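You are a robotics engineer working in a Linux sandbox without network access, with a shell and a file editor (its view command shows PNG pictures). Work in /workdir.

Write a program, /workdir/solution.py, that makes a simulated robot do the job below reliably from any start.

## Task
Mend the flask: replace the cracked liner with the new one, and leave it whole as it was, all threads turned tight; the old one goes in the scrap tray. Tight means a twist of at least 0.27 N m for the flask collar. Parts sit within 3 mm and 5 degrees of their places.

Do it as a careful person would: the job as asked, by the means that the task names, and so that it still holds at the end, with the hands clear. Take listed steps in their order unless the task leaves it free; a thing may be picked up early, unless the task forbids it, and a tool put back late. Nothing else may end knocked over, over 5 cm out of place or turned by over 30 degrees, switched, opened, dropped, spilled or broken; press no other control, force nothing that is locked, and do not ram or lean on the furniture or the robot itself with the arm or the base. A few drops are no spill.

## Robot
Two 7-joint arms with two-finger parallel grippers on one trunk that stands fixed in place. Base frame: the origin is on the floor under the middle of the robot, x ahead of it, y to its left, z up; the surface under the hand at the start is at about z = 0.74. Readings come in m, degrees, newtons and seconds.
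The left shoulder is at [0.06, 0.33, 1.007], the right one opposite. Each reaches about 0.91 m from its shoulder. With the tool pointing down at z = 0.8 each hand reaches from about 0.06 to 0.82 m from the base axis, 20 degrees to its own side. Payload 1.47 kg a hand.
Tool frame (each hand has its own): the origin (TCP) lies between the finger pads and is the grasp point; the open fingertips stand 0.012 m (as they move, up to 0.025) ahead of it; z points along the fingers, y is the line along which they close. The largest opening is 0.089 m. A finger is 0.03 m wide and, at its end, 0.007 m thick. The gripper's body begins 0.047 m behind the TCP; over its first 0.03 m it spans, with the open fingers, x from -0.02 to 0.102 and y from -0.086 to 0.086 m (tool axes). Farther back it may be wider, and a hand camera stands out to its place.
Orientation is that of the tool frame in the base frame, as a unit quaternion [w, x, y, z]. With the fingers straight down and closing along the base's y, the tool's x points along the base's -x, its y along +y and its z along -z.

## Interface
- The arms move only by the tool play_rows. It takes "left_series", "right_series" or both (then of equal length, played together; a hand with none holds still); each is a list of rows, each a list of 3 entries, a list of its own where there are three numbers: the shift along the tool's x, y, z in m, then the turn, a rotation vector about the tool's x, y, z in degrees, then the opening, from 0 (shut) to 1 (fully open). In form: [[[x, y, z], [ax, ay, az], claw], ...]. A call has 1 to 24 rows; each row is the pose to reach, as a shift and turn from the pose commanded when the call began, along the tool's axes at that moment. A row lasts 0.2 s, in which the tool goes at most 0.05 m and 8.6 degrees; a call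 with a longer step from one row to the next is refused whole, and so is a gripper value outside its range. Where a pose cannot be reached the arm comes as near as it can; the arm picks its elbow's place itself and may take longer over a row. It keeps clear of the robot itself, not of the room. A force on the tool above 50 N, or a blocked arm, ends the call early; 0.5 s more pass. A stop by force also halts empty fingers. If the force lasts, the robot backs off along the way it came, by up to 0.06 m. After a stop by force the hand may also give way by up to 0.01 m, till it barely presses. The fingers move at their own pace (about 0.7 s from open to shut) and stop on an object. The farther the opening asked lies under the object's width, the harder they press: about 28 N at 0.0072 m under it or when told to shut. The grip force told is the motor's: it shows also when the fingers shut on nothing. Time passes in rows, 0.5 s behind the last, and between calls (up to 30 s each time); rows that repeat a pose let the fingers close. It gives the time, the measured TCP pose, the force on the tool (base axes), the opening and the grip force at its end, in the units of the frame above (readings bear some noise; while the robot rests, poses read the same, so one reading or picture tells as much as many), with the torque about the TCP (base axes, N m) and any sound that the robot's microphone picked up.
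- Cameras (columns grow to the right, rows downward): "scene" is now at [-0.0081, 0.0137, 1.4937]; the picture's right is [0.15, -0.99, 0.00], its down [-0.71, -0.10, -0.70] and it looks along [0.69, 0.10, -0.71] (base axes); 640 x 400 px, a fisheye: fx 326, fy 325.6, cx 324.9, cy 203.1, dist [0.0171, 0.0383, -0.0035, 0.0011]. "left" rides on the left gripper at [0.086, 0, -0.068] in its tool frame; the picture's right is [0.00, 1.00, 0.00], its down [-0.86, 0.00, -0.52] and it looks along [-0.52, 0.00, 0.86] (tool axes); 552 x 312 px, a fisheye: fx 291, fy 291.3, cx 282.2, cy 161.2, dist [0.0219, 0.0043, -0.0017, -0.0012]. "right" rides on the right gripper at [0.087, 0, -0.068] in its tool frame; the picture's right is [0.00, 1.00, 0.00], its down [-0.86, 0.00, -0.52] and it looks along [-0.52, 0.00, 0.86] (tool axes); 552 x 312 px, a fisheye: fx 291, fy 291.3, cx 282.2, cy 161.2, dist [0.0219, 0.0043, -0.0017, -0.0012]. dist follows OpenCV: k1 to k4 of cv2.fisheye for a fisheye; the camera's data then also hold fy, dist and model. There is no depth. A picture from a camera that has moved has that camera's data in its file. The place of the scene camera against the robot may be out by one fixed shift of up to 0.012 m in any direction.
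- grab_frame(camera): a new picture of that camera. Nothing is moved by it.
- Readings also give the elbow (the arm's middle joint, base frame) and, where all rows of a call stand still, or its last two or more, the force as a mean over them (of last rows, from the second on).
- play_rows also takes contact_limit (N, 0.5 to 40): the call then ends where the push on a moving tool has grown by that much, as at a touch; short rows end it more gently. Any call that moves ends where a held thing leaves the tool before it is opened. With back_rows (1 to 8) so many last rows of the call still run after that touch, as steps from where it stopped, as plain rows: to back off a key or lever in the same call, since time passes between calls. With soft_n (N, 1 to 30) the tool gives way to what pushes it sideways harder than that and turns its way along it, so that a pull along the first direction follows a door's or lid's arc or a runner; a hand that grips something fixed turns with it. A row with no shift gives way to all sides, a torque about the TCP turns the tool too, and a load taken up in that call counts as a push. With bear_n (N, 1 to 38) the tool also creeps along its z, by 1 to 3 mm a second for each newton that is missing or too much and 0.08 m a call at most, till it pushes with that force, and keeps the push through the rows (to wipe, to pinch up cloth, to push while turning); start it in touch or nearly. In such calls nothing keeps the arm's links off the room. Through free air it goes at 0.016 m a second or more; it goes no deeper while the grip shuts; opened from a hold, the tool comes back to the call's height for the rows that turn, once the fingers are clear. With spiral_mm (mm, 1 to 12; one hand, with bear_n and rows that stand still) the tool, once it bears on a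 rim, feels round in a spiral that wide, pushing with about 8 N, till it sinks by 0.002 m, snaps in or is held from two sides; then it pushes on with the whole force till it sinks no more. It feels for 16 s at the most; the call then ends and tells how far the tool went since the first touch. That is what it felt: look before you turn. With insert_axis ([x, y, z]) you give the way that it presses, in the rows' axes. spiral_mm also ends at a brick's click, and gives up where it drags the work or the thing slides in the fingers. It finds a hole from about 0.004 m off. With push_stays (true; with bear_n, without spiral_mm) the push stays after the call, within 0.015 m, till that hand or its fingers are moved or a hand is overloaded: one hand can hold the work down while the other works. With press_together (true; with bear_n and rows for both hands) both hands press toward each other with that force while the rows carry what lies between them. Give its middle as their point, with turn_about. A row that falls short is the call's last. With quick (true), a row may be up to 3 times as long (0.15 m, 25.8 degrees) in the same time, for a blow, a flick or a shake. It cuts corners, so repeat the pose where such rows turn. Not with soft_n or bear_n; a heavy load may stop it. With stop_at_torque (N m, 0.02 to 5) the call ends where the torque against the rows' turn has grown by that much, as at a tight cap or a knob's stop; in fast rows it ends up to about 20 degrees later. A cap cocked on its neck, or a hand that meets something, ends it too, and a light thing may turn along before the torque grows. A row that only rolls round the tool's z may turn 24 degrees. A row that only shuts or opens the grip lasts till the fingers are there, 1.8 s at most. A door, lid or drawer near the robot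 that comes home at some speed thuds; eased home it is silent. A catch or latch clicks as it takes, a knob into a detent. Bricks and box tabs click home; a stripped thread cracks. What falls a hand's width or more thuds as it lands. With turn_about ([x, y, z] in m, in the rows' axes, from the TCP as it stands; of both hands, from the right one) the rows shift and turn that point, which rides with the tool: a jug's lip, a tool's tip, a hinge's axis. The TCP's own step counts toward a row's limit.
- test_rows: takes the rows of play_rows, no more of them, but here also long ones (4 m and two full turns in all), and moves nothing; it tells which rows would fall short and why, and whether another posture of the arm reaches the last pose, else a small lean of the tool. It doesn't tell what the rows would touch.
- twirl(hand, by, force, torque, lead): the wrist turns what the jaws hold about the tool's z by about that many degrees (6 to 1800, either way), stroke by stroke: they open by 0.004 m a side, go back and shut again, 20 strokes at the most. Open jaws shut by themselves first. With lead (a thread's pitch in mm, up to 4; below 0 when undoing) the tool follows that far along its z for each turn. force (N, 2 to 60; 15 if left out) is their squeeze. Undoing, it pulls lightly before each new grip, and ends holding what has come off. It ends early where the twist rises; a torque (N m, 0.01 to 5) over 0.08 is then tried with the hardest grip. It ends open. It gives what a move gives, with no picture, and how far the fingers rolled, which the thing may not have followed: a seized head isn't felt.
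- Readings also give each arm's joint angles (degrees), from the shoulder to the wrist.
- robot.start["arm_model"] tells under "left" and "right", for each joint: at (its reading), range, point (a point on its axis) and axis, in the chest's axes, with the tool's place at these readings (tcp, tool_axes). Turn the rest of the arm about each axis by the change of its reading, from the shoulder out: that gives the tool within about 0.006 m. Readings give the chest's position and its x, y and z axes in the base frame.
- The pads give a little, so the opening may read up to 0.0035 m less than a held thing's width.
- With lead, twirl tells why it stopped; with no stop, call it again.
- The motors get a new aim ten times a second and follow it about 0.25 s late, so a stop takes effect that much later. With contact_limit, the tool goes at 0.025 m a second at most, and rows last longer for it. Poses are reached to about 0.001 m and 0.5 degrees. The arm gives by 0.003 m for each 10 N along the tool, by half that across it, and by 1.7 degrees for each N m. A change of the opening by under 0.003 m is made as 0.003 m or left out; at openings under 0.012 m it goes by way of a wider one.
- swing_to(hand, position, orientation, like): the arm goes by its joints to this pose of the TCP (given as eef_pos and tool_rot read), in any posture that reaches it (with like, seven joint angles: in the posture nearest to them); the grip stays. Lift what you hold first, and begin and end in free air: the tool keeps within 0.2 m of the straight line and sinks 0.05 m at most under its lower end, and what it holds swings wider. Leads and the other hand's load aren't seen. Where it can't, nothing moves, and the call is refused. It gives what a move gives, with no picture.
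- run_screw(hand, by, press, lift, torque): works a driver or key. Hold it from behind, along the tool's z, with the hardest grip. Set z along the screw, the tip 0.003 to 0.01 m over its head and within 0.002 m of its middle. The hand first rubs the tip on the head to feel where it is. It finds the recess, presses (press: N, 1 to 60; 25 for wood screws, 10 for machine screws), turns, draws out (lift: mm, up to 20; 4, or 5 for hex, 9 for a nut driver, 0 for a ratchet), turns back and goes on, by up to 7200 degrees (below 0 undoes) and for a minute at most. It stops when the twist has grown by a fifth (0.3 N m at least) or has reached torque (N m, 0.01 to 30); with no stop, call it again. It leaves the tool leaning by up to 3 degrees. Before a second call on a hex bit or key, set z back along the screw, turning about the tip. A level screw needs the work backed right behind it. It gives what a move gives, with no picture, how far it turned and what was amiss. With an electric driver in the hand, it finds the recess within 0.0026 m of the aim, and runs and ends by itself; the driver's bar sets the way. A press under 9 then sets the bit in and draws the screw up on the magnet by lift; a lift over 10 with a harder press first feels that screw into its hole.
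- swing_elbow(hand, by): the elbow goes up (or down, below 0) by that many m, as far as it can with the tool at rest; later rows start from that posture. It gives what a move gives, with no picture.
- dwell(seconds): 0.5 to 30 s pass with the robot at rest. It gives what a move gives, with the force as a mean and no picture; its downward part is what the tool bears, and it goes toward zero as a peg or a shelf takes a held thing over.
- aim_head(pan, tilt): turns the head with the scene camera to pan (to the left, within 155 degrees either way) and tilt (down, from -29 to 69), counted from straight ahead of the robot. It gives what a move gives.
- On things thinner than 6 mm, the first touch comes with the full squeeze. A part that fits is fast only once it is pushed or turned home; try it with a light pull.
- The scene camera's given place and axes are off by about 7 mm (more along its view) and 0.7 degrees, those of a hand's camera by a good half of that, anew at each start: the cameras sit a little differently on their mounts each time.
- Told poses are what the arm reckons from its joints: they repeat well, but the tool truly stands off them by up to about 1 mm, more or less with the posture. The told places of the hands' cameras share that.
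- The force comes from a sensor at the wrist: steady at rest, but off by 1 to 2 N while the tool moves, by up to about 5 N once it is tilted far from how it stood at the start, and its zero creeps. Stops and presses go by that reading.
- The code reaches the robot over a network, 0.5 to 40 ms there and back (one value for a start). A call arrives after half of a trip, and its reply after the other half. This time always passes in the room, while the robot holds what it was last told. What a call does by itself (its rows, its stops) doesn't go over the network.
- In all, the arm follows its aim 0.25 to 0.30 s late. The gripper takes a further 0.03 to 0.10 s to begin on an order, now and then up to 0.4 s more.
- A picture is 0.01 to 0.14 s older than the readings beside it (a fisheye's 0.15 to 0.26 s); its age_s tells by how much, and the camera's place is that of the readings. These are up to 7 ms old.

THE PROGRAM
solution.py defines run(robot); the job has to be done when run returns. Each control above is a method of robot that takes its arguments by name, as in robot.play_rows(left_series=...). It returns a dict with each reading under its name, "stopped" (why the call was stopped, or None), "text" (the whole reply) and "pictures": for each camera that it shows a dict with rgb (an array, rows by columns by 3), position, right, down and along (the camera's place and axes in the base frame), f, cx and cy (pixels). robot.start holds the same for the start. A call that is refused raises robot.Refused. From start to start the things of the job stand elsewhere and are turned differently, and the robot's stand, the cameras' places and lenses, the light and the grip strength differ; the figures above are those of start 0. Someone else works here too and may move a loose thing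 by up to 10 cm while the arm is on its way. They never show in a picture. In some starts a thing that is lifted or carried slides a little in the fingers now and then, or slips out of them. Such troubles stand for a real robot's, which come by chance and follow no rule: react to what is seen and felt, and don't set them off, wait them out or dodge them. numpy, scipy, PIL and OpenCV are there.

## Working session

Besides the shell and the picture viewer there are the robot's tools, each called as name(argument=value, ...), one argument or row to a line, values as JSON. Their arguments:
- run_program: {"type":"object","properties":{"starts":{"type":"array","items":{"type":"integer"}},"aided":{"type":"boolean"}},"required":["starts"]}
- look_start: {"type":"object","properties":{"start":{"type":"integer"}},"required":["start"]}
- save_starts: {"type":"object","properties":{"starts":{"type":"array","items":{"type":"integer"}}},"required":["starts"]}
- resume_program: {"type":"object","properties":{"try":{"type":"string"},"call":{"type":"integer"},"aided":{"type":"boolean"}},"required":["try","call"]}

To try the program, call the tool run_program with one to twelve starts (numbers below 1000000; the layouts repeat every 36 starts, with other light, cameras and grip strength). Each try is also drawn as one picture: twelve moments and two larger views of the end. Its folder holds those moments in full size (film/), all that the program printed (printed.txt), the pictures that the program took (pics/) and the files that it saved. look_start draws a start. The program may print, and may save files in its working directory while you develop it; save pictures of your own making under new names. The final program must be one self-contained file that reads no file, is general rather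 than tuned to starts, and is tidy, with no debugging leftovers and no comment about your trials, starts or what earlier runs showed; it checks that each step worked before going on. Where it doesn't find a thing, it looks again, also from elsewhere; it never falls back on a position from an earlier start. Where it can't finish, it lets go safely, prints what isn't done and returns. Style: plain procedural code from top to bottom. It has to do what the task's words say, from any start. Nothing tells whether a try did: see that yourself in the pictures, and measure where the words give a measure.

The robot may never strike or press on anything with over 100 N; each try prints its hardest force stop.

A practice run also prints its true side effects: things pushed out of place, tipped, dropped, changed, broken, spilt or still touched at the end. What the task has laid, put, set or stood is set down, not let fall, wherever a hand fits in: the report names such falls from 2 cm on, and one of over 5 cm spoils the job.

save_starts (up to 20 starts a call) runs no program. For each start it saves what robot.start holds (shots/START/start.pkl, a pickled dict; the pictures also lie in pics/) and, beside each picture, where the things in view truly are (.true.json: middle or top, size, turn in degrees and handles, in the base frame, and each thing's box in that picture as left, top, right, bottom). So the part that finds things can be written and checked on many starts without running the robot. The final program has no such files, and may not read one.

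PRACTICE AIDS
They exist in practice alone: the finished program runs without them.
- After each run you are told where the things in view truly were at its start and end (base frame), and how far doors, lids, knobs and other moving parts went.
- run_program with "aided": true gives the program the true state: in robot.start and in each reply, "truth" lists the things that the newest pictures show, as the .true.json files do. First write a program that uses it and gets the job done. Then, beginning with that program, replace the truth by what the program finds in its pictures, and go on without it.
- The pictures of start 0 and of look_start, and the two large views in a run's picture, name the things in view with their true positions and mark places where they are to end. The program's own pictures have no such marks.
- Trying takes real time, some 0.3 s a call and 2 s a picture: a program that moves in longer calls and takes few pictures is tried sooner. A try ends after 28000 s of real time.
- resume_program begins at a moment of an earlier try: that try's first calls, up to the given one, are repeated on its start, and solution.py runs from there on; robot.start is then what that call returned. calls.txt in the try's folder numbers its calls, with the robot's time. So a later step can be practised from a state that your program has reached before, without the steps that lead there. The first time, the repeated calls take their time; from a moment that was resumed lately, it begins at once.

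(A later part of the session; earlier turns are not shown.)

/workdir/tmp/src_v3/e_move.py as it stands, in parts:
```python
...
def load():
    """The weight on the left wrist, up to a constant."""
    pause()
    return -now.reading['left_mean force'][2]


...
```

```bash
cd /workdir && cat src/f_plan.py src/g_job.py
```

```text
# ---------------------------------------------------------------- choosing places

def from_tray(points):
    along = heading(now.tray[1])
    offset = points - now.tray[0]
    return np.hypot(np.maximum(np.abs(offset @ along) - TRAY[0], 0),
                    np.maximum(np.abs(offset @ np.cross(UP, along)) - TRAY[1], 0))


def from_line(points, a, b):
    way = (b - a)[:2]
    offset = (points - a)[..., :2]
    share = np.clip(offset @ way / (way @ way + 1e-9), 0, 1)
    return np.linalg.norm(offset - share[..., None] * way, axis=-1)


def bare_spots(radius):
    """Points of the table with at least this much bare table around them."""
    return ground_grid(TABLE)[::2, ::2][ndimage.distance_transform_edt(now.bare)[::2, ::2] * CELL > radius]


def obstacles(but):
    """What stands about, with the right hand, as upright cylinders (place, radius, top)."""
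    things = [(origin, extent(t)[0], origin[2] + extent(t)[2]) for t, origin in now.places.items() if t != but]
    arm = [(now.flask + s * heading(now.side), r, TABLE + 0.19)
           for s, r in ((0, 0.055), (0.06, 0.09), (0.13, 0.07), (0.2, 0.07), (0.27, 0.07))]
    return things + arm + [(now.flask + 0.08 * heading(now.handle), 0.015, TABLE + 0.115)]


def hand_bearing(thing, origin):
    """The bearing for the left hand's camera that leaves most room for taking a thing here, and that room."""
    z = origin[2] + ways(thing).grip
    rolls = np.arange(-140, 141, 10)
    angles = np.radians(outward(origin) + rolls)
    room = np.full(len(rolls), 0.04)
    for place, radius, top in obstacles(thing):
        dx, dy = (place - origin)[:2]
        x, y = dx * np.cos(angles) + dy * np.sin(angles), np.abs(dy * np.cos(angles) - dx * np.sin(angles))
        boxes = [(-0.016, 0.016, 0.07)] + [(-0.05, 0.05, 0.088), (0, 0.11, 0.035)] * int(top > z + 0.03)
        for low, high, half in boxes:
            room = np.minimum(room, np.hypot(x - np.clip(x, low, high), np.maximum(y - half, 0)) - radius)
    handy = now.reading['left_joint angles'][6] if now.held['left'] else -90
    best = (room - 2e-5 * np.abs(rolls - handy)).argmax()
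    return outward(origin) + rolls[best], room[best]


def work_spot(home):
    """A clear place for the flask that both hands reach well."""
    spots = bare_spots(0.055)
    wrists = spots + 0.15 * unit(at_height(SHOULDER['right'], TABLE) - spots)
    spots = spots[(spots[:, 0] > 0.36) & (from_tray(spots) > 0.09) & (from_tray(wrists) > 0.07)
                  & (np.linalg.norm((spots - now.places['new liner'])[:, :2], axis=1) > 0.19)]
    cost = np.linalg.norm(spots - [0.44, 0.08, TABLE], axis=1)
    if not len(spots) or cost.min() > 0.15:
        raise Stuck('there is no clear spot to work at')
    return spots[cost.argmin()]


def parking_spot(thing):
    """The origin at which to stand a thing: on bare table near the flask, with room for the hand."""
    radius, foot, _ = extent(thing)
    tall = part_of(thing) == 'liner'
    spots = bare_spots(max(radius + 0.025, 0.05))
    reach = np.linalg.norm((spots - SHOULDER['left'])[:, :2], axis=1)
    spots = spots[(reach > (0.40 if tall else 0.27)) & (reach < (0.72 if tall else 0.60))]
    room = np.minimum(from_line(spots, now.flask, now.flask + heading(now.side)) - 0.19, spots[:, 1] - now.flask[1] + 0.02)
    for other, origin in now.places.items():
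        if other != thing:
            gap = 0.17 if tall or part_of(other) == 'liner' else radius + extent(other)[0] + 0.045
            room = np.minimum(room, np.linalg.norm((spots - origin)[:, :2], axis=1) - gap)
    if tall:
        room = np.minimum(room, from_line(spots, now.flask, now.home) - 0.17)
        if 'new liner' in now.places and thing != 'new liner':
            room = np.minimum(room, from_line(spots, now.flask, now.places['new liner']) - 0.13)
    cost = np.linalg.norm(spots - now.flask, axis=1) + 20 * np.maximum(-room, 0)
    for i in np.argsort(cost)[:400]:
        origin = spots[i] - UP * foot
        if room[i] > -0.03 and (tall or hand_bearing(thing, origin)[1] > 0.02):
            return origin
    raise Stuck('there is no room to put the %s down' % thing)


# ---------------------------------------------------------------- the survey

def fold_away(hand):
    if hand == 'left':
        return swing('left', np.array([0.22, 0.68, 1.15]), pointing(335), [-65, -20, 0, 110, 0, 90, -90])
    return swing('right', np.array([0.30, -0.55, 1.15]), pointing(137), [-40, -20, 0, 110, 0, 90, -170])


def look_down(x, y):
    """A picture straight down on this point from well above everything."""
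    travel(np.array([x - 0.04, y, 1.13]), pointing(0, 31))
    return look('left')


def survey():
    """Finds the flask, the tray, the new liner and the bare table."""
    fold_away('left')
    fold_away('right')
    now.reading = now.robot.aim_head(pan=12, tilt=52)
    scene = look('scene')
    views = [look_down(x, y) for x, y in ((0.42, 0.52), (0.66, 0.52), (0.66, 0.25), (0.42, 0.16))]
    now.flask, score = search([scene], WHOLE, np.array([0.6, 0.05, TABLE]), 0.45)
    if score < 0.5:
        raise Stuck('the flask was not found')
    now.tray = find_tray(scene, now.flask)
    now.places['new liner'], score = search(views, ['liner'], np.array([0.64, 0.38, TABLE + 0.001]), 0.28, [now.flask])
    now.bare = bare_table(views[0], np.array([0.42, 0.52, TABLE])) | bare_table(views[3], np.array([0.40, 0.16, TABLE]))
    now.handle = handle_bearing([(v, search([v], WHOLE, now.flask, 0.03)[0]) for v in (scene, views[2], views[3])])
    travel(np.array([0.40, 0.52, 1.13]), pointing(0, 31))


# ---------------------------------------------------------------- the right hand and the shell

def side_to_come_from():
    """The bearing from which the right hand reaches the flask and stays clear of its handle."""
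    natural = outward(now.flask, 'right') + 180
    return min((natural + d for d in range(-30, 31) if abs(wrap(natural + d - now.handle)) >= 90),
               key=lambda d: abs(d - natural))


def spot_flask(camera):
    view = look(camera)
    for radius in (0.02, 0.15):
        origin, score = search([view], WHOLE, now.flask, radius)
        if score > 0.35:
            return view, origin
    raise Stuck('the flask is not where it was seen')


def wrist_is_up():
    joints = now.reading['right_joint angles']
    return joints[5] > 0 and abs(joints[6]) > 75


def reach_for_shell():
    """Brings the open right hand down beside the flask; on the way it learns how its camera sits."""
    now.side = side_to_come_from()
    above = at_height(now.flask + 0.11 * heading(now.side), 1.07)
    if not (swing('right', above, sideways(now.side, 22), SIDE_POSTURE) and wrist_is_up()):
        raise Stuck('the right hand does not reach the flask')
    sightings = []
    for veer, z, roll in ((0, 0.92, 10), (22, 0.91, -45), (0, 0.88, 0)):
        side = now.side + veer
        move('right', at_height(now.flask + 0.105 * heading(side), z), sideways(side) @ turn([0, 0, roll]))
        sightings.append(spot_flask('right'))
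    views, origins = zip(*sightings)
    now.mount['right'], now.flask = mounting_error(views, WHOLE, origins)
    front = at_height(now.flask + 0.075 * heading(now.side), SIDE_GRIP)
    move('right', front + UP * 0.02, sideways(now.side, -DIP))
    if not move('right', front, touch=5, step=0.004):
        raise Stuck('something is in the way of the right hand')
    now.flask = spot_flask('right')[1]
    move('right', at_height(now.flask + 0.065 * heading(now.side), SIDE_GRIP))


def close_on_shell(dip):
    short = 0.002 + 0.0006 * dip
    if not move('right', at_height(now.flask + short * heading(now.side), SIDE_GRIP), sideways(now.side, -dip),
                touch=3, step=0.004):
        raise Stuck('the right hand touched the flask too early')
    grip('right', 0)
    if abs(width('right') - 0.0794) > 0.003:
        raise Stuck('the right hand did not get the shell')
    now.held['right'] = SimpleNamespace(thing='shell', width=width('right'), offset=now.flask - tool('right')[0])


def carry_flask(to, side):
    """Carries the flask just above the table and sets it down."""
    over_tray = from_tray(np.linspace(now.flask, to, 20)).min() < 0.06
    lift = UP * (0.04 if over_tray else 0.018)
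    hand = at_height(to + 0.006 * heading(side), SIDE_GRIP)
    shift_by('right', lift, step=0.01)
    if not move('right', hand + lift, sideways(side, -DIP), step=0.02):
        raise Stuck('the flask could not be carried')
    if move('right', hand - UP * 0.012, step=0.002, touch=3):
        raise Stuck('the flask found no table under it')
    release('right', WIDE)
    now.flask, now.handle, now.side = at_height(to, TABLE), now.handle + side - now.side, side
    now.flask = search([look('right')], WHOLE, now.flask, 0.005)[0]


def set_up_flask():
    reach_for_shell()
    close_on_shell(DIP)
    now.home, now.home_side = now.flask, now.side
    spot = work_spot(now.flask)
    carry_flask(spot, outward(spot, 'right') + 180)
    close_on_shell(0)
    now.stack = ['shell', 'liner', 'seal', 'collar', 'stopper', 'cup']


def put_flask_back():
    rise_to(1.1)
    travel(np.array([0.40, 0.50, 1.13]), pointing(0, 31))
    release('right', WIDE)
    close_on_shell(DIP)
    carry_flask(now.home, now.home_side)
    move('right', at_height(now.flask + 0.075 * heading(now.side), SIDE_GRIP + 0.003), step=0.01)
    move('right', at_height(now.flask + 0.11 * heading(now.side), 0.90), step=0.02)
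    move('right', at_height(now.flask + 0.11 * heading(now.side), 1.07), sideways(now.side, 22))
    fold_away('right')


def note_flask(origin=None):
    """Keeps the flask's place up to date: from a new measurement, or from how the right hand has given way."""
    held = now.held['right']
    if origin is not None:
        held.offset = origin - tool('right')[0]
    now.flask = at_height(tool('right')[0] + held.offset, TABLE)


def calibrate_left():
    sightings = []
    for roll, z in ((150, 1.02), (60, 1.02), (-30, 1.02), (-120, 1.02), (-120, 1.10), (60, 1.10)):
        travel(at_height(now.flask, z), pointing(outward(now.flask) + roll))
        view = look('left')
        sightings.append((view, search([view], WHOLE, now.flask, 0.02)[0]))
    views, origins = zip(*sightings)
    now.mount['left'], origin = mounting_error(views, WHOLE, origins)
    note_flask(origin)


# ---------------------------------------------------------------- the left hand and the loose parts

def hand_pose(thing, origin):
    """The left hand's orientation for taking or standing a thing here."""
    if part_of(thing) == 'liner':
        return pointing(outward(origin), LEAN)
    return pointing(now.side if apart(origin, now.flask) < 0.02 else hand_bearing(thing, origin)[0])


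def go_over(thing, origin, R):
    """Brings the left hand, with what it holds, over everything else to above a thing's place."""
    hang = ways(thing).grip - extent(thing)[1] if now.held['left'] else 0.03
    z = TABLE + (0.155 if hang > 0.1 else 0.24) + hang
    rise_to(z)
    travel(at_height(origin, z), R)


def close_on(thing, origin, R):
    """Lowers the open left hand around a thing and grips it. Tells whether it has it."""
    way = ways(thing)
    at = origin + UP * way.grip + way.beside * R[:, 1]
    move('left', at + UP * 0.04, R)
    if not move('left', at, touch=3, step=0.004):
        return False
    grip('left', 0)
    if abs(width('left') - way.width) > 0.0045:
        grip('left', way.gape)
        return False
    p, R = tool('left')
    inside = (origin - p) @ R * [1, 0, 1] - [0, width('left') / 2 - 0.0214 if way.beside else 0, 0]
    now.held['left'] = SimpleNamespace(thing=thing, width=width('left'), origin=inside, axis=UP @ R)
    return True


def see_held():
    """Measures how the part sits in the left hand. A slide, and more so a tilt, has to show clearly to be believed."""
    held = now.held['left']
    names, height = [part_of(held.thing)], ways(held.thing).grip - 0.015
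    view = look('left')
    p, R = view.tool
    level = frame(held.axis, np.array([1.0, 0, 0]))

    def pose(x):
        axis = turn([0, x[3], 0]) @ held.axis
        return p + R @ (held.origin + level @ x[:3] + height * (held.axis - axis)), R @ axis

    def scored(start, spread, doubt):
        x = start + fit(lambda d: [(view, names, *pose(start + d), ())], spread, (5, 3, 2))
        return match(view, outline(names, *pose(x), view.eye))[0] - doubt, x

    shifts = np.mgrid[-8:9, :1, -15:6].reshape(3, -1).T * 0.0012
    guesses = [scored(np.zeros(4), [0.003, 0.001, 1e-5, 0.01], 0)]
    for tilt in (0, -16, -8, 8, 16):
        shape = outline(names, *pose(np.array([0, 0, 0, tilt])), view.eye)
        best = match(view, shape, shifts @ (R @ level).T, 1.5).argmax()
        guesses.append(scored(np.array([*shifts[best], tilt]), [0.004, 0.001, 0.004, 3 if tilt else 0.01], 0.22 if tilt else 0.07))
    score, x = max(guesses, key=lambda g: g[0])
    held.tried = guesses[0], max(guesses[1:], key=lambda g: g[0])
    held.score = score
    origin, axis = pose(x)
    held.origin, held.axis = (origin - p) @ R * [1, ways(held.thing).beside != 0, 1], axis @ R
    return p + R @ held.origin, axis


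def held_origin():
    p, R = tool('left')
    return p + R @ now.held['left'].origin


def line_up(target):
    """Moves the left hand so that the held part stands upright with its origin at the target."""
    see_held()
    held, R = now.held['left'], now.aim['left'][1]
    R = turn(np.degrees(np.cross(R @ held.axis, UP))) @ R
    return move('left', target - R @ held.origin, R, step=0.01)


def stand(thing, origin):
    """Sets the held thing down with its origin here, by touch, and lets go."""
    R = hand_pose(thing, origin)
    go_over(thing, origin, R)
    move('left', origin + UP * (ways(thing).grip + 0.045), R, step=0.03)
    for _ in range(2):
        line_up(origin + UP * 0.012)
        if shift_by('left', -UP * 0.03, step=0.0015, touch=2):
            raise Stuck('the %s found nothing to stand on' % thing)
        if held_origin()[2] < origin[2] + 0.004:
            break
    now.places[thing] = at_height(held_origin(), origin[2])
    release('left', ways(thing).gape)
    if thing == 'seal':
        strip_seal()
    shift_by('left', UP * 0.06, step=0.02)


def strip_seal():
    """The ring may cling to the finger inside it. Pushed down and toward its middle, the finger comes free."""
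    inward = now.aim['left'][1][:, 1]
    shift_by('left', 0.003 * inward - UP * 0.007, step=0.001, touch=20)
    look('left')
    shift_by('left', UP * 0.03, step=0.01)
    look('left')


def locate(thing):
    """Looks at a standing thing from just above it till the hand is over it."""
    names, height = [part_of(thing)], ways(thing).grip
    for _ in range(4):
        origin = now.places[thing]
        R = hand_pose(thing, origin)
        if apart(now.aim['left'][0], origin) > 0.01:
            go_over(thing, origin, R)
        move('left', origin + UP * (height + 0.06), R)
        found, score = search([look('left')], names, origin, 0.01)
        if score < 0.3:
            move('left', origin + UP * (height + 0.16), R)
            found, score = search([look('left')], names, origin, 0.13)
        now.places[thing] = found
        if apart(found, origin) < 0.012 and score >= 0.3:
            return found, R
    raise Stuck('the %s was not found' % thing)


def fetch(thing):
    for _ in range(3):
        grip('left', max(ways(thing).gape, 0.06))
        origin, R = locate(thing)
        grip('left', ways(thing).gape)
        if close_on(thing, origin, R):
            del now.places[thing]
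            shift_by('left', UP * 0.02, step=0.005)
            return
        shift_by('left', UP * 0.06)
    raise Stuck('the %s could not be picked up' % thing)


def see_top(names, floor=TABLE + 0.115):
    """The origin of these topmost parts of the flask, seen by the left hand from above."""
    view = look('left')
    view.floor = floor
    shift = fit(lambda s: [(view, names, now.flask + [*s, 0], UP, now.stack)], [0.002, 0.002], (5, 3, 2))
    return now.flask + [*shift, 0]


# ---------------------------------------------------------------- taking the flask apart

def take_off(thing):
    """Takes the topmost part off the flask and stands it on the table."""
    way = ways(thing)
    R = hand_pose(thing, now.flask)
    grip('left', way.gape)
    go_over(thing, now.flask, R)
    move('left', now.flask + UP * (way.grip + 0.05))
    note_flask()
    if thing == 'collar':
        note_flask(see_top(['collar']))
    if not close_on(thing, now.flask, R):
        raise Stuck('the %s could not be gripped' % thing)
    if thing == 'collar':
        unscrew()
    shift_by('left', UP * 0.012, step=0.002)
    shift_by('left', UP * (way.entry - 0.002), step=0.008)
    now.stack.remove(part_of(thing))
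    stand(thing, parking_spot(thing))


def unscrew():
    for _ in range(3):
        now.reading = now.robot.twirl(hand='left', by=-1500, force=25, lead=-3)
        now.aim['left'] = tool('left')
        if 'come off' in now.reading['text']:
            return
    raise Stuck('the collar did not come off')


def right_to(z, back, lift=0, **options):
    """Moves the right hand to a height, so far short of the flask's axis."""
    R = sideways(now.side, lift)
    return move('right', at_height(now.flask, z) - back * R[:, 2], R, **options)


def take_seal_off():
    """The seal squashes in a grip once it is off the neck, so it has to leave the neck held by its wall. The right
    hand slides it up round a left finger that stands on the neck and holds the liner down."""
    way, R = ways('seal'), pointing(now.side + 90)
    note_flask()
    shell = now.held['right']
    grip('left', 0.06)
    go_over('seal', now.flask, R)
    release('right', WIDE)
    right_to(SIDE_GRIP, 0.075)
    right_to(TABLE + 0.173, 0.075, 15)
    grip('right', 0.065)
    if not right_to(TABLE + 0.173, 0.012, 15, touch=2, step=0.004):
        raise Stuck('the right hand did not get to the seal')
    grip('right', 0.0395)
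    move('left', now.flask + UP * (way.grip + 0.06) + way.beside * R[:, 1])
    neck = see_top(['liner'], TABLE + 0.18)
    grip('left', way.gape)
    at = neck + UP * (way.grip + way.rest) + way.beside * R[:, 1]
    move('left', at + UP * 0.008, step=0.01)
    move('left', at - UP * 0.006, step=0.001, touch=2)
    shift_by('right', UP * 0.005, step=0.001)
    shift_by('right', UP * 0.016, step=0.002, touch=5)
    grip('left', 0)
    look('left')
    release('right', 0.065)
    p, R = tool('left')
    now.held['left'] = SimpleNamespace(thing='seal', width=width('left'), axis=UP @ R,
                                       origin=np.array([0, 0.0214 - width('left') / 2, way.grip]))
    right_to(TABLE + 0.194, 0.075, 15)
    shift_by('left', UP * 0.02, step=0.003)
    grip('right', WIDE)
    right_to(SIDE_GRIP, 0.075)
    close_on_shell(0)
    now.stack.remove('seal')
    stand('seal', parking_spot('seal'))


# ---------------------------------------------------------------- building it up

def put_on(thing):
    """Fetches a part, lowers it into its place in the flask and makes it fast."""
    way = ways(thing)
    fetch(thing)
    note_flask()
    target = now.neck if thing == 'seal' else now.flask
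    go_over(thing, target, hand_pose(thing, now.flask))
    for _ in range(3):
        move('left', at_height(now.aim['left'][0], TABLE + way.grip + way.entry + 0.02), step=0.01)
        line_up(target + UP * (way.entry + 0.004))
        if lower_in(thing):
            break
    else:
        raise Stuck('the %s did not go in' % thing)
    if thing == 'collar':
        screw_tight()
    release('left', way.gape)
    now.stack.append(part_of(thing))
    if abs(press_top(thing)) > 0.002:
        raise Stuck('the %s does not sit in its place' % thing)
    move('left', now.flask + UP * (way.grip + 0.05), pointing(now.side), step=0.02)
    grip('left', 0.07)
    if thing == 'new liner':
        now.neck = see_top(['liner'])
    if thing == 'collar':
        note_flask(see_top(['collar']))


def lower_in(thing):
    """Lowers the lined-up part, feeling round if it meets a rim. Tells whether it went down to its rest."""
    way = ways(thing)

    def sink():
        depth = held_origin()[2] - TABLE - way.rest
        shift_by('left', -UP * (depth + 0.005), step=0.003, touch=3)
        return held_origin()[2] - TABLE < way.rest + 0.002

    if sink():
        return True
    if thing == 'seal':
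        return False
    down = (-UP @ now.aim['left'][1]).tolist()
    now.reading = now.robot.play_rows(left_series=[[[0, 0, 0], [0, 0, 0], 0]] * 4, bear_n=8, spiral_mm=5, insert_axis=down)
    now.aim['left'] = tool('left')[0], now.aim['left'][1]
    check_hold('left')
    return sink()


def press_top(thing):
    """Presses on a part's top with the fingertips. Gives how far above its proper height it is."""
    way = ways(thing)
    top = now.flask + UP * (extent(thing)[2] + finger_reach(way.span))
    move('left', at_height(now.aim['left'][0], top[2] + 0.02), step=0.01)
    move('left', at_height(now.neck if thing == 'seal' else top, top[2] + 0.02), pointing(now.side))
    grip('left', way.span)
    if shift_by('left', -UP * 0.025, step=0.002, touch=3):
        return -0.005
    if way.push > 3:
        now.reading = now.robot.play_rows(left_series=[[[0, 0, 0], [0, 0, 0], way.span / WIDE]] * 8, bear_n=way.push)
        now.aim['left'] = tool('left')[0], now.aim['left'][1]
    return tool('left')[0][2] - top[2]


def screw_tight():
    now.held['left'] = None
    for _ in range(4):
        now.reading = now.robot.twirl(hand='left', by=1500, force=25, lead=3, torque=0.42)
        now.aim['left'] = tool('left')
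        if 'torque asked' in now.reading['text'] and stands_twist():
            return
    raise Stuck('the collar did not get tight')


def stands_twist():
    """Tries the collar with a slow turn in the hardest grip. Tells whether it stands more than the twist asked for."""
    grip('left', 0)
    rows = [[[0, 0, 0], [0, 0, 0.4 * k], 0] for k in range(1, 25)]
    now.reading = now.robot.play_rows(left_series=rows, stop_at_torque=0.36)
    tight = 'torque grew' in (now.reading['stopped'] or '')
    grip('left', ways('collar').gape)
    now.aim['left'] = tool('left')
    return tight


def scrap_old_liner():
    fetch('old liner')
    middle, degrees, _ = now.tray
    spots = middle + np.linspace(-0.07, 0.07, 15)[:, None] * heading(degrees)
    reach = np.linalg.norm((spots - SHOULDER['left'])[:, :2], axis=1)
    spot = spots[(np.abs(np.linspace(-0.07, 0.07, 15)) + 10 * np.maximum(reach - 0.72, 0)).argmin()]
    z = TABLE + 0.155 + 0.183
    rise_to(z)
    way = np.array([min(now.flask[0] - 0.16, 0.45), now.flask[1], z])
    travel(way, pointing(outward(way), LEAN))
    stand('old liner', at_height(spot, TABLE + 0.004 - 0.008))
    rise_to(1.08)
    travel(np.array([0.40, 0.40, 1.13]), pointing(0, 31))


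def run(robot):
    hands = ('left', 'right')
    now.robot, now.reading = robot, robot.start
    now.aim = {hand: tool(hand) for hand in hands}
    now.opening = {hand: WIDE for hand in hands}
    now.held = {hand: None for hand in hands}
    now.mount = {hand: np.zeros(6) for hand in hands}
    now.places = {}
    try:
        survey()
        set_up_flask()
        calibrate_left()
        for thing in ('cup', 'stopper', 'collar'):
            take_off(thing)
        take_seal_off()
        take_off('old liner')
        for thing in ('new liner', 'seal', 'collar', 'stopper', 'cup'):
            put_on(thing)
        put_flask_back()
        scrap_old_liner()
        print('done')
    except (Stuck, Lost) as trouble:
        print('Not done:', repr(trouble))
```

```bash
cd /workdir && cat build.sh dev/hooks.py dev/shim.py tmp/stat.py tmp/lg.sh tmp/sub.py
```

```text
#!/bin/bash
# build.sh dev|nosave|final [state file to resume from]
cd /workdir
cat src/[a-z]_*.py > solution.py
if [ "$1" != final ]; then
  { echo; [ "$1" = nosave ] && echo "SAVE = False" || echo "SAVE = True"
    if [ -n "$2" ]; then python3 -c "import zlib,base64;print('RESUME = %r' % base64.b64encode(zlib.compress(open('$2','rb').read())).decode())"; else echo "RESUME = None"; fi
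    echo "STOP = ${STOP:-0}"; echo "_HOOKS = r'''"; cat dev/hooks.py; echo "'''"; cat dev/shim.py; } >> solution.py
fi
python3 -c "import solution" && wc -l solution.py; rm -rf __pycache__
_wrap('look', lambda r, c: _log('   look v%d' % _D.n, 'L', now.reading['left_eef_pos'], width('left'), now.reading['left_force'], 'R', now.reading['right_eef_pos'], width('right'), now.reading['right_force'], *[_D.truth.get(k, {}).get(f) for k in ('neck seal', 'cracked liner') for f in ('centre', 'tilt')]) if _ins.stack(0)[2].function in ('take_seal_off', 'strip_seal') else None)
for _n in ('survey', 'set_up_flask', 'calibrate_left', 'take_off', 'take_seal_off', 'put_on', 'put_flask_back', 'scrap_old_liner', 'stand', 'carry_flask'): _before(_n)
def _h_search(r, views, names, middle, radius, *a):
    key = names[-1]
    if key == 'liner': key = min(('old liner', 'new liner'), key=lambda k: 9 if _true(k) is None else apart(_true(k), r[0]))
    _log('   search v%d' % _D.n, names[-1], len(views), radius, np.round(r[0], 4), 'score %.2f' % r[1], _err(key, r[0]))
_wrap('search', _h_search)
_wrap('mounting_error', lambda r, *a: _log('   mount', np.round(r[0][:3] * 1000, 1), np.round(r[0][3:], 2), r[1], _err('cup', r[1])))
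def _h_held(r, **k):
    h = now.held['left']; f = lambda t: '%.2f %s' % (t[0], np.round(t[1] * [1000, 1000, 1000, 1], 1))
    _log('   held v%d' % _D.n, h.thing, 'kept', f(h.tried[0]), 'slid', f(h.tried[1]), 'SLID' * int(h.score != h.tried[0][0]), _err(h.thing, *r))
_wrap('see_held', _h_held)
_wrap('see_top', lambda r, n, *a: _log('   see_top v%d' % _D.n, n, 'shift', np.round((r - now.flask) * 1000, 1), _err('new liner' if n == ['liner'] and 'seal' not in now.stack else n[0], r)))
_wrap('handle_bearing', lambda r, *a: _log('   handle', r, 'true', (_D.truth.get('flask shell', {}).get('yaw', -181) + 180)))
_wrap('find_tray', lambda r, *a: _log('   tray', r))
_wrap('close_on', lambda r, *a: _log('   close_on', r, width('left'), now.reading['left_gripper_force'], np.round(now.reading['left_joint angles']), now.reading['left_force']))
_wrap('close_on_shell', lambda r, d: _log('   shell', width('right'), round(now.side), np.round(now.reading['right_joint angles'])))
_wrap('put_on', lambda r, t: (look('left'), _log('   placed', t, _err(t, now.flask), _D.truth.get(_TN[t], {}).get('foot_top_z'))))
_wrap('swing', lambda r, h, *a: _log('   swing', r, h, np.round(now.reading[h + '_joint angles'])) if not r else None)
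_wrap('stands_twist', lambda r: _log('   twist', r))
_wrap('load', lambda r: _log('   load', r))
_wrap('lower_in', lambda r, t: _log('   lower_in', r, np.round((held_origin() - now.flask) * 1000, 1)))
_wrap('press_top', lambda r, t: _log('   press_top %.1f' % (r * 1000), now.reading['left_force']))
for _n in ('unscrew', 'screw_tight', 'stand'): _wrap(_n, lambda r, *a: _log('   q', np.round(now.reading['left_joint angles'])))
for _n in ('survey', 'set_up_flask', 'calibrate_left', 'take_off', 'take_seal_off', 'put_on', 'put_flask_back', 'scrap_old_liner'): _stage(_n)


# ================= DEV SHIM (not part of the final program)
import pickle as _pk, inspect as _ins, traceback as _tb
np.set_printoptions(precision=4, suppress=True, linewidth=200)
_D = SimpleNamespace(n=0, truth={}, log=[], calls=0)
_TN = {'shell': 'flask shell', 'collar': 'flask collar', 'cup': 'flask cup', 'stopper': 'stopper', 'seal': 'neck seal', 'old liner': 'cracked liner', 'new liner': 'new liner', 'liner': 'cracked liner'}
def _log(*a):
    _D.log.append('%5.0f #%d ' % (now.reading['t'] if hasattr(now, 'reading') else 0, _D.calls) + ' '.join(str(x) for x in a))
def _true(key):
    t = _D.truth.get(_TN[key])
    if t is None or 'centre' not in t: return None
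    pr = np.array(PARTS[key.split()[-1]]['profile']); c = np.array(t['centre'], float)
    if key == 'shell': c = c + 0.022 * heading(t['yaw'])
    return at_height(c, (t['centre'][2] + sum(t['foot_top_z'])) / 3 - (pr[0, 1] + pr[-1, 1]) / 2000)
def _err(key, p, axis=UP):
    t = _true(key); pr = np.array(PARTS[key.split()[-1]]['profile']); mid = (pr[0, 1] + pr[-1, 1]) / 2000
    return 'no truth' if t is None else 'err %s tilt %s' % (np.round((p + mid * (axis - UP) - t) * 1000, 1), _D.truth[_TN[key]].get('tilt'))
class _End(BaseException): pass
class _Robot:
    def __init__(s, r): s.r = r; s.start = {**RESUME['start'], **r.start} if RESUME else r.start; s.Refused = r.Refused
    def __getattr__(s, k):
        f = getattr(s.r, k)
        def g(**kw):
            who = [x.function for x in _ins.stack(0)[1:6] if not x.function.startswith('_') and x.function != 'w']
            try: r = f(**kw)
            except s.r.Refused as e:
                _log('REFUSED', k, who, str(e)[:200], kw.get('position')); raise
            _D.calls += 1
            if k == 'grab_frame':
                _D.truth = {}
                for t in r.get('truth') or []: _D.truth.setdefault(t['name'], {}).update(t)
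                _D.n += 1; pic = r['pictures'][kw['camera']]
                st = {a: getattr(now, a, None) for a in ('flask', 'stack', 'places', 'side', 'handle', 'mount')}
                st['held'] = vars(now.held['left']) if now.held['left'] else None
                if SAVE: _pk.dump(dict(pic=pic, r={a: v for a, v in now.reading.items() if a not in ('pictures', 'truth')}, truth=r.get('truth'), cam=kw['camera'], who=who, state=st), open('v%03d.pkl' % _D.n, 'wb'))
            else:
                x = [l for l in r['text'].split('\n') if not l.startswith(('t:', 'left', 'right', 'chest', 'head pan', 'truth'))]
                x = [l.replace('the force on the tool changed by as much as was asked', 'TOUCH').replace('; the call ended there', '').replace("; the commanded pose now lies on the row's line, as far along as the tool got", '')[:260] for l in x if l]
                if x and x[0].endswith('TOUCH') and len(x) == 1: _log('   touch', who[1:3], r['left_eef_pos' if 'left' in x[0] else 'right_eef_pos'])
                elif x: _log('  ', k, who[:3], x, 'L', r['left_eef_pos'], 'w', r['left_gripper_width'], 'R', r['right_eef_pos'])
            return r
        return g
def _wrap(name, after):
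    f = globals()[name]
    def w(*a, **k):
        r = f(*a, **k)
        try: after(r, *a, **k)
        except Exception as e: _log('HOOK', name, repr(e))
        return r
    globals()[name] = w
def _before(name):
    f = globals()[name]
    def w(*a, **k):
        _log('==', name, *[np.round(x, 3) if isinstance(x, np.ndarray) else x for x in a]); return f(*a, **k)
    globals()[name] = w
def _stage(name):
    f = globals()[name]
    def w(*a, **k):
        if _D.depth: return f(*a, **k)
        _D.stage += 1
        if RESUME and _D.stage < RESUME['stage']: return
        if RESUME and _D.stage == RESUME['stage']:
            vars(now).update(RESUME['now']); _D.calls = RESUME['calls']; now.robot.start = RESUME['start']; _D.n = RESUME['n']
        if STOP and _D.stage >= STOP: raise _End()
        st = {a: v for a, v in vars(now).items() if a not in ('robot', 'reading')}
        _pk.dump(dict(now=st, stage=_D.stage, calls=_D.calls, n=_D.n, start={a: v for a, v in now.robot.start.items() if a not in ('pictures', 'truth')}), open('state_%d.pkl' % _D.calls, 'wb'))
        _D.depth += 1
        try: return f(*a, **k)
        finally: _D.depth -= 1
    globals()[name] = w
_D.depth = _D.stage = 0
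if RESUME:
    import zlib as _z, base64 as _b
    RESUME = _pk.loads(_z.decompress(_b.b64decode(RESUME)))
exec(_HOOKS)
_run = run
def run(robot):
    try: _run(_Robot(robot))
    except _End: pass
    except Exception: _log(_tb.format_exc()); print(_tb.format_exc()[-200:])
    open('log.txt', 'w').write('\n'.join(_D.log) + '\n')
import re, glob, sys, numpy as np
for d in sorted(glob.glob('/workdir/runs/%s_start*' % sys.argv[1]), key=lambda s: int(s.split('start')[1])):
    out = []; stage = ''
    try: L = open(d + '/log.txt').read().split('\n')
    except OSError: print(d, 'no log'); continue
    for l in L:
        nums = lambda s: [float(x) for x in re.findall(r'-?\d+\.?\d*(?:e-?\d+)?', s)]
        if '==' in l and 'stand' not in l and 'carry' not in l: stage = l.split('== ')[1][:22]
        if ' held v' in l:
            m = re.search(r'held (v\d+) (.*) kept (\S+) \[(.*?)\] slid (\S+) \[(.*?)\] (SLID)? *(?:err \[(.*?)\] tilt (\S+))?', l)
            x = nums(m[6]) if m[7] else nums(m[4]); e = nums(m[8]) if m[8] else None
            big = abs(x[2]) > 4 or abs(x[3]) > 3 or abs(x[0]) > 4
            bad = e and (max(map(abs, e[:2])) > 2.5 or abs(e[2]) > 2.5)
            if big or bad or float(m[5 if m[7] else 3]) < 0.45: out.append('%s %s %s x%s %s' % (m[1], m[2], m[5 if m[7] else 3], x, 'ERR%s t%s' % (e, m[9]) if bad else ''))
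        elif 'search' in l:
            s = float(re.search(r'score (\S+)', l)[1]); m = re.search(r'err \[(.*?)\]', l); w = l.split()
            if s < 0.4 or (m and w[5] == '1' and float(w[6]) <= 0.01 and max(map(abs, nums(m[1])[:2])) > 3): out.append('%s %s s%.2f e%s' % (w[3], w[4], s, nums(m[1])[:2] if m else ''))
        elif 'press_top' in l and 'touch' not in l and '[\'' not in l:
            if abs(nums(l.split('press_top')[1])[0]) > 1.2: out.append('%s press %s' % (stage, nums(l.split('press_top')[1])[0]))
        elif 'lower_in' in l and 'play_rows' in l: out.append(stage + ' SPIRAL')
        elif 'lower_in False' in l or 'close_on False' in l or 'REFUSED' in l or 'HOOK' in l or 'swing False' in l or 'Traceback' in l or '!!' in l: out.append(stage + ': ' + l[6:60].strip())
        elif 'play_rows' in l or 'swing_to' in l:
            if 'stands_twist' not in l: out.append(stage + ': ' + re.sub(r"['\[\]]", '', l[6:]).replace('play_rows', '').strip()[:110])
    print(d.split('start')[1] + ':', ' | '.join(out)[:int(sys.argv[2]) if len(sys.argv) > 2 else 900])
#!/bin/bash
# lg.sh run [from-pattern] [width]
f=/workdir/runs/$1/log.txt
sed -n "/${2:-.}/,\$p" $f | sed -e "s/play_rows //; s/'//g; s/stopped in row [0-9]* //; s/  */ /g" | cut -c1-${3:-190}
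def sub(f, a, b, n=1):
    s = open(f).read(); assert s.count(a) >= 1, (f, a); open(f, 'w').write(s.replace(a, b) if n == 0 else s.replace(a, b, n))
def block(f, a, b, new):
    s = open(f).read(); i = s.index(a); j = s.index(b, i + 1) if b else len(s); open(f, 'w').write(s[:i] + new + s[j:])
A, B, C, D, E, F, G = ['/workdir/src/%s.py' % n for n in ('a_head', 'b_parts', 'c_vision', 'd_find', 'e_move', 'f_plan', 'g_job')]
H, SH = '/workdir/dev/hooks.py', '/workdir/dev/shim.py'
```

```bash
cd /workdir && for d in runs/045_start*; do grep -A6 "== carry_flask" $d/log.txt | grep -E "carry_flask|search" | head -2 | sed -e 's/  */ /g' | cut -c1-120 | tr '\n' ' '; echo; done; ls runs | tail -30 | tr '\n' ' '; grep -l "Lost" runs/*/printed.txt; cat dev/off.py; python3 -c "import scipy, cv2, numpy; print(scipy.__version__, cv2.__version__, numpy.__version__)"; nproc
```

```text
 60 #35 == carry_flask [0.436 0.104 0.74 ] 229.09567043481346  65 #38 touch ['carry_flask', 'set_up_flask'] [0.4323, 0.0993, 0.8201] 
 58 #35 == carry_flask [0.436 0.08 0.74 ] 227.47689926065163  61 #38 touch ['carry_flask', 'set_up_flask'] [0.4319, 0.0759, 0.82] 
 62 #35 == carry_flask [0.428 0.152 0.74 ] 232.6387917490613  65 #38 touch ['carry_flask', 'set_up_flask'] [0.4243, 0.1476, 0.8203] 
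 58 #35 == carry_flask [0.436 0.08 0.74 ] 227.47689926065163  62 #38 touch ['carry_flask', 'set_up_flask'] [0.4323, 0.0752, 0.8203] 
 61 #35 == carry_flask [0.436 0.08 0.74 ] 227.47689926065163  65 #38 touch ['carry_flask', 'set_up_flask'] [0.4317, 0.0748, 0.8208] 
 60 #35 == carry_flask [0.436 0.104 0.74 ] 229.09567043481346  63 #38 touch ['carry_flask', 'set_up_flask'] [0.4321, 0.0993, 0.8201] 
 62 #35 == carry_flask [0.42 0.056 0.74 ] 226.9960958860095  65 #38 touch ['carry_flask', 'set_up_flask'] [0.4158, 0.0514, 0.8204] 
 58 #35 == carry_flask [0.436 0.08 0.74 ] 227.47689926065163  62 #38 touch ['carry_flask', 'set_up_flask'] [0.432, 0.0753, 0.82] 
 59 #35 == carry_flask [0.436 0.08 0.74 ] 227.47689926065163  64 #38 touch ['carry_flask', 'set_up_flask'] [0.4314, 0.0751, 0.8202] 
 59 #35 == carry_flask [0.436 0.08 0.74 ] 227.47689926065163  63 #38 touch ['carry_flask', 'set_up_flask'] [0.4321, 0.0751, 0.8198] 
 57 #35 == carry_flask [0.436 0.088 0.74 ] 228.0279371017978  61 #38 touch ['carry_flask', 'set_up_flask'] [0.432, 0.0828, 0.82] 
 58 #35 == carry_flask [0.436 0.08 0.74 ] 227.47689926065163  61 #38 touch ['carry_flask', 'set_up_flask'] [0.4319, 0.0753, 0.8201] 
039_start2 040_start2 041_start2 042_start0 042_start1 042_start10 042_start11 042_start12 042_start3 042_start4 042_start5 042_start6 042_start7 042_start8 042_start9 043_start1 044_start5 045_start13 045_start14 045_start16 045_start17 045_start18 045_start19 045_start20 045_start21 045_start22 045_start23 045_start24 045_start25 046_start22 runs/022_start1/printed.txt
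runs/023_start1/printed.txt
runs/024_start2/printed.txt
runs/029_start6/printed.txt
runs/042_start10/printed.txt
runs/042_start4/printed.txt
runs/042_start6/printed.txt
# offline harness
import pickle, glob, sys
for f in ('a_head', 'b_parts', 'c_vision', 'd_find'): exec(open('/workdir/src/%s.py' % f).read())
np.set_printoptions(precision=4, suppress=True, linewidth=200)
TN = {'shell': 'flask shell', 'collar': 'flask collar', 'cup': 'flask cup', 'stopper': 'stopper', 'seal': 'neck seal', 'old': 'cracked liner', 'new': 'new liner'}
def toolpose(r, h):
    w, x, y, z = r[h + '_tool_rot']
    return np.array(r[h + '_eef_pos'], float), Rotation.from_quat([x, y, z, w]).as_matrix()
def loadv(f, cam=None):
    d = pickle.load(open(f, 'rb')); pic = d['pic']; r = d['r']
    if cam is None:
        cam = d.get('cam') or ('scene' if pic['rgb'].shape[0] == 400 else min(('left', 'right'), key=lambda h: np.linalg.norm(np.array(r[h + '_eef_pos']) - pic['position'] + toolpose(r, h)[1] @ [0.086, 0, -0.068])))
    v = develop(pic) if cam == 'scene' else develop(pic, toolpose(r, cam), r[cam + '_gripper_width'])
    v.cam = cam; v.raw = pic['rgb']; v.truth = {}; v.file = f; v.r = r; v.extra = d
    for t in d.get('truth') or []: v.truth.setdefault(t['name'], {}).update(t)
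    return v
def true_origin(v, key):
    t = v.truth.get(TN[key])
    if t is None or 'centre' not in t: return None
    name = 'liner' if key in ('old', 'new') else key
    pr = np.array(PARTS[name]['profile'])
    c = np.array(t['centre'], float)
    if key == 'shell': c = c + 0.022 * heading(t['yaw'])
    zc = (t['centre'][2] + t['foot_top_z'][0] + t['foot_top_z'][1]) / 3
    return at_height(c, zc - (pr[0, 1] + pr[-1, 1]) / 2000)
def draw(v, shapes, sc=3, crop=True, pad=25):
    im = cv2.resize(v.raw[:, :, ::-1], None, fx=sc, fy=sc, interpolation=cv2.INTER_CUBIC)
    al = []
    for s in shapes:
        uv = pixels(v, s[0]); ok = in_sight(v, s[0]); al.append(uv[ok])
        for (a, b), o in zip(uv, ok):
            cv2.circle(im, (int((a + 0.5) * sc), int((b + 0.5) * sc)), 1, (0, 255, 0) if o else (255, 0, 255), -1)
    if crop and len(np.concatenate(al)):
        al = np.concatenate(al); lo = np.maximum(al.min(0) - pad, 0) * sc; hi = (al.max(0) + pad) * sc
        im = im[int(lo[1]):int(hi[1]), int(lo[0]):int(hi[0])]
    return im
def sheet(ims, out='/workdir/tmp/m.png', width=1900):
    rows, row, w = [], [], 0
    for i in ims:
        if w + i.shape[1] > width and row: rows.append(row); row, w = [], 0
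        row.append(i); w += i.shape[1]
    rows.append(row)
    H = sum(max(i.shape[0] for i in r) for r in rows); W = np.zeros((H, max(sum(i.shape[1] for i in r) for r in rows), 3), np.uint8); y = 0
    for r in rows:
        x = 0
        for i in r: W[y:y + i.shape[0], x:x + i.shape[1]] = i; x += i.shape[1]
        y += max(i.shape[0] for i in r)
    cv2.imwrite(out, W)
def label(im, s):
    im = np.ascontiguousarray(im); cv2.putText(im, s, (3, 13), 0, 0.45, (0, 255, 255), 1); return im
1.16.1 4.12.0 2.3.5
2
```

```bash
cd /workdir && tail -12 runs/043_start10/log.txt 2>/dev/null | cut -c1-260 || ls -d runs/*start10; ls -d runs/*start10; python3 - <<'E'
import pickle
s=pickle.load(open('shots/0/start.pkl','rb'))
print(s['arm_model']['left']['range'])
E
```

```text
runs/042_start10
[[-175.0, 175.0], [-116.0, 118.0], [-175.0, 175.0], [-3.0, 181.0], [-175.0, 175.0], [-95.0, 178.0], [-175.0, 175.0]]
```

```bash
cd /workdir && for d in runs/045_start*; do grep -A9 "== carry_flask" $d/log.txt | grep -E "carry_flask \[|search" | head -2 | sed -e 's/  */ /g' | cut -c1-120 | tr '\n' ' '; echo; done; tail -8 runs/042_start10/log.txt | cut -c1-260; tail -5 runs/042_start4/log.txt | cut -c1-260;  tail -5 runs/042_start6/log.txt | cut -c1-260
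```

```text
 60 #35 == carry_flask [0.436 0.104 0.74 ] 229.09567043481346  72 #41 search v10 cup 1 0.005 [0.4371 0.1034 0.74 ] score 0.33 err [1.1 0.4 0. ] tilt 0 
 58 #35 == carry_flask [0.436 0.08 0.74 ] 227.47689926065163  66 #41 search v10 cup 1 0.005 [0.4346 0.0803 0.74 ] score 0.25 err [1.6 0.3 0. ] tilt 0 
 62 #35 == carry_flask [0.428 0.152 0.74 ] 232.6387917490613  70 #41 search v10 cup 1 0.005 [0.4288 0.152 0.74 ] score 0.24 err [-0.2 -0. 0. ] tilt 0 
 58 #35 == carry_flask [0.436 0.08 0.74 ] 227.47689926065163  67 #41 search v10 cup 1 0.005 [0.436 0.0795 0.74 ] score 0.36 err [2. 3.5 0. ] tilt 0 
 61 #35 == carry_flask [0.436 0.08 0.74 ] 227.47689926065163  70 #41 search v10 cup 1 0.005 [0.4387 0.0833 0.74 ] score 0.16 err [2.7 4.3 0. ] tilt 0 
 60 #35 == carry_flask [0.436 0.104 0.74 ] 229.09567043481346  68 #41 search v10 cup 1 0.005 [0.4375 0.105 0.74 ] score 0.17 err [2.5 1. 0. ] tilt 0 
 62 #35 == carry_flask [0.42 0.056 0.74 ] 226.9960958860095  70 #41 search v10 cup 1 0.005 [0.4202 0.0559 0.74 ] score 0.25 err [1.2 0.9 0. ] tilt 0 
 58 #35 == carry_flask [0.436 0.08 0.74 ] 227.47689926065163  69 #41 search v10 cup 1 0.005 [0.4363 0.0792 0.74 ] score 0.30 err [0.3 1.2 0. ] tilt 0 
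 59 #35 == carry_flask [0.436 0.08 0.74 ] 227.47689926065163  69 #41 search v10 cup 1 0.005 [0.4354 0.0802 0.74 ] score 0.28 err [1.4 2.2 0. ] tilt 0 
 59 #35 == carry_flask [0.436 0.08 0.74 ] 227.47689926065163  68 #41 search v10 cup 1 0.005 [0.436 0.0792 0.74 ] score 0.17 err [2. 2.2 0. ] tilt 0 
 57 #35 == carry_flask [0.436 0.088 0.74 ] 228.0279371017978  66 #41 search v10 cup 1 0.005 [0.4365 0.088 0.74 ] score 0.36 err [0.5 2. 0. ] tilt 0 
 58 #35 == carry_flask [0.436 0.08 0.74 ] 227.47689926065163  66 #41 search v10 cup 1 0.005 [0.436 0.0797 0.74 ] score 0.37 err [1. 1.7 0. ] tilt 0 
   90 #55    search v14 cup 1 0.02 [0.4285 0.1559 0.74  ] score 0.63 err [ 1.5 -2.1  0. ] tilt 0
   92 #58    search v15 cup 1 0.02 [0.4293 0.1556 0.74  ] score 0.72 err [ 2.3 -2.4  0. ] tilt 0
   98 #61    search v16 cup 1 0.02 [0.4276 0.1612 0.74  ] score 0.67 err [0.6 3.2 0. ] tilt 0
   98 #61    mount [ 1.6 -3.   7.4] [-0.35  0.19 -0.06] [0.4271 0.1586 0.74  ] err [0.1 0.6 0. ] tilt 0
   98 #61 == take_off cup
  109 #67    close_on True 0.0564 27.9 [  25.  -11.   -0.  132.    0.   60. -102.] [0.0, 0.3, -0.1]
  113 #69 == stand cup [0.58  0.272 0.564]
  118 #73    play_rows ['move', 'stand', 'take_off'] ['heard: thud', 'stopped in row 4 (left hand): the held thing left the tool; the commanded pose is now the measured one'] L [0.58, 0.2724, 0.9207] w 0.0 R [0.4268, 0.1582, 0.8198]
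  433 #214    placed new liner err [ 0.2 -0.7 -0. ] tilt 0 [0.748, 0.926]
  433 #214 == put_on seal
  441 #220    search v34 seal 1 0.01 [0.5793 0.3276 0.582 ] score 0.93 err [ 1.3 -0.4  0. ] tilt 0
  446 #224    close_on True 0.0104 27.2 [ -0.  26.  -1. 116.   1.  37. -12.] [0.1, -0.5, -0.7]
  448 #226    play_rows ['move', 'rise_to', 'go_over'] ['heard: thud', 'stopped in row 6 (left hand): the held thing left the tool; the commanded pose is now the measured one'] L [0.5814, 0.3427, 1.013] w 0.0 R [0.3858, 0.117, 0.8201]
  314 #140    touch ['take_seal_off', 'run'] [0.4286, 0.0892, 0.9516]
  322 #145    look v25 L [0.4289, 0.0894, 0.952] 0.0105 [0.7, 1.2, 0.4] R [0.4097, 0.0683, 0.9301] 0.0449 [-0.4, -1.5, -1.9] [0.418, 0.078, 0.923] 0 [0.418, 0.078, 0.837] 0
  334 #152    shell 0.0799 229 [-33.  78.  59. 142. 148.  65. 122.]
  334 #152 == stand seal [0.484 0.408 0.582]
  335 #154    play_rows ['move', 'travel', 'go_over'] ['heard: thud', 'stopped in row 7 (left hand): the held thing left the tool; the commanded pose is now the measured one'] L [0.4626, 0.2844, 1.0138] w 0.0 R [0.416, 0.0759, 0.8207]
```

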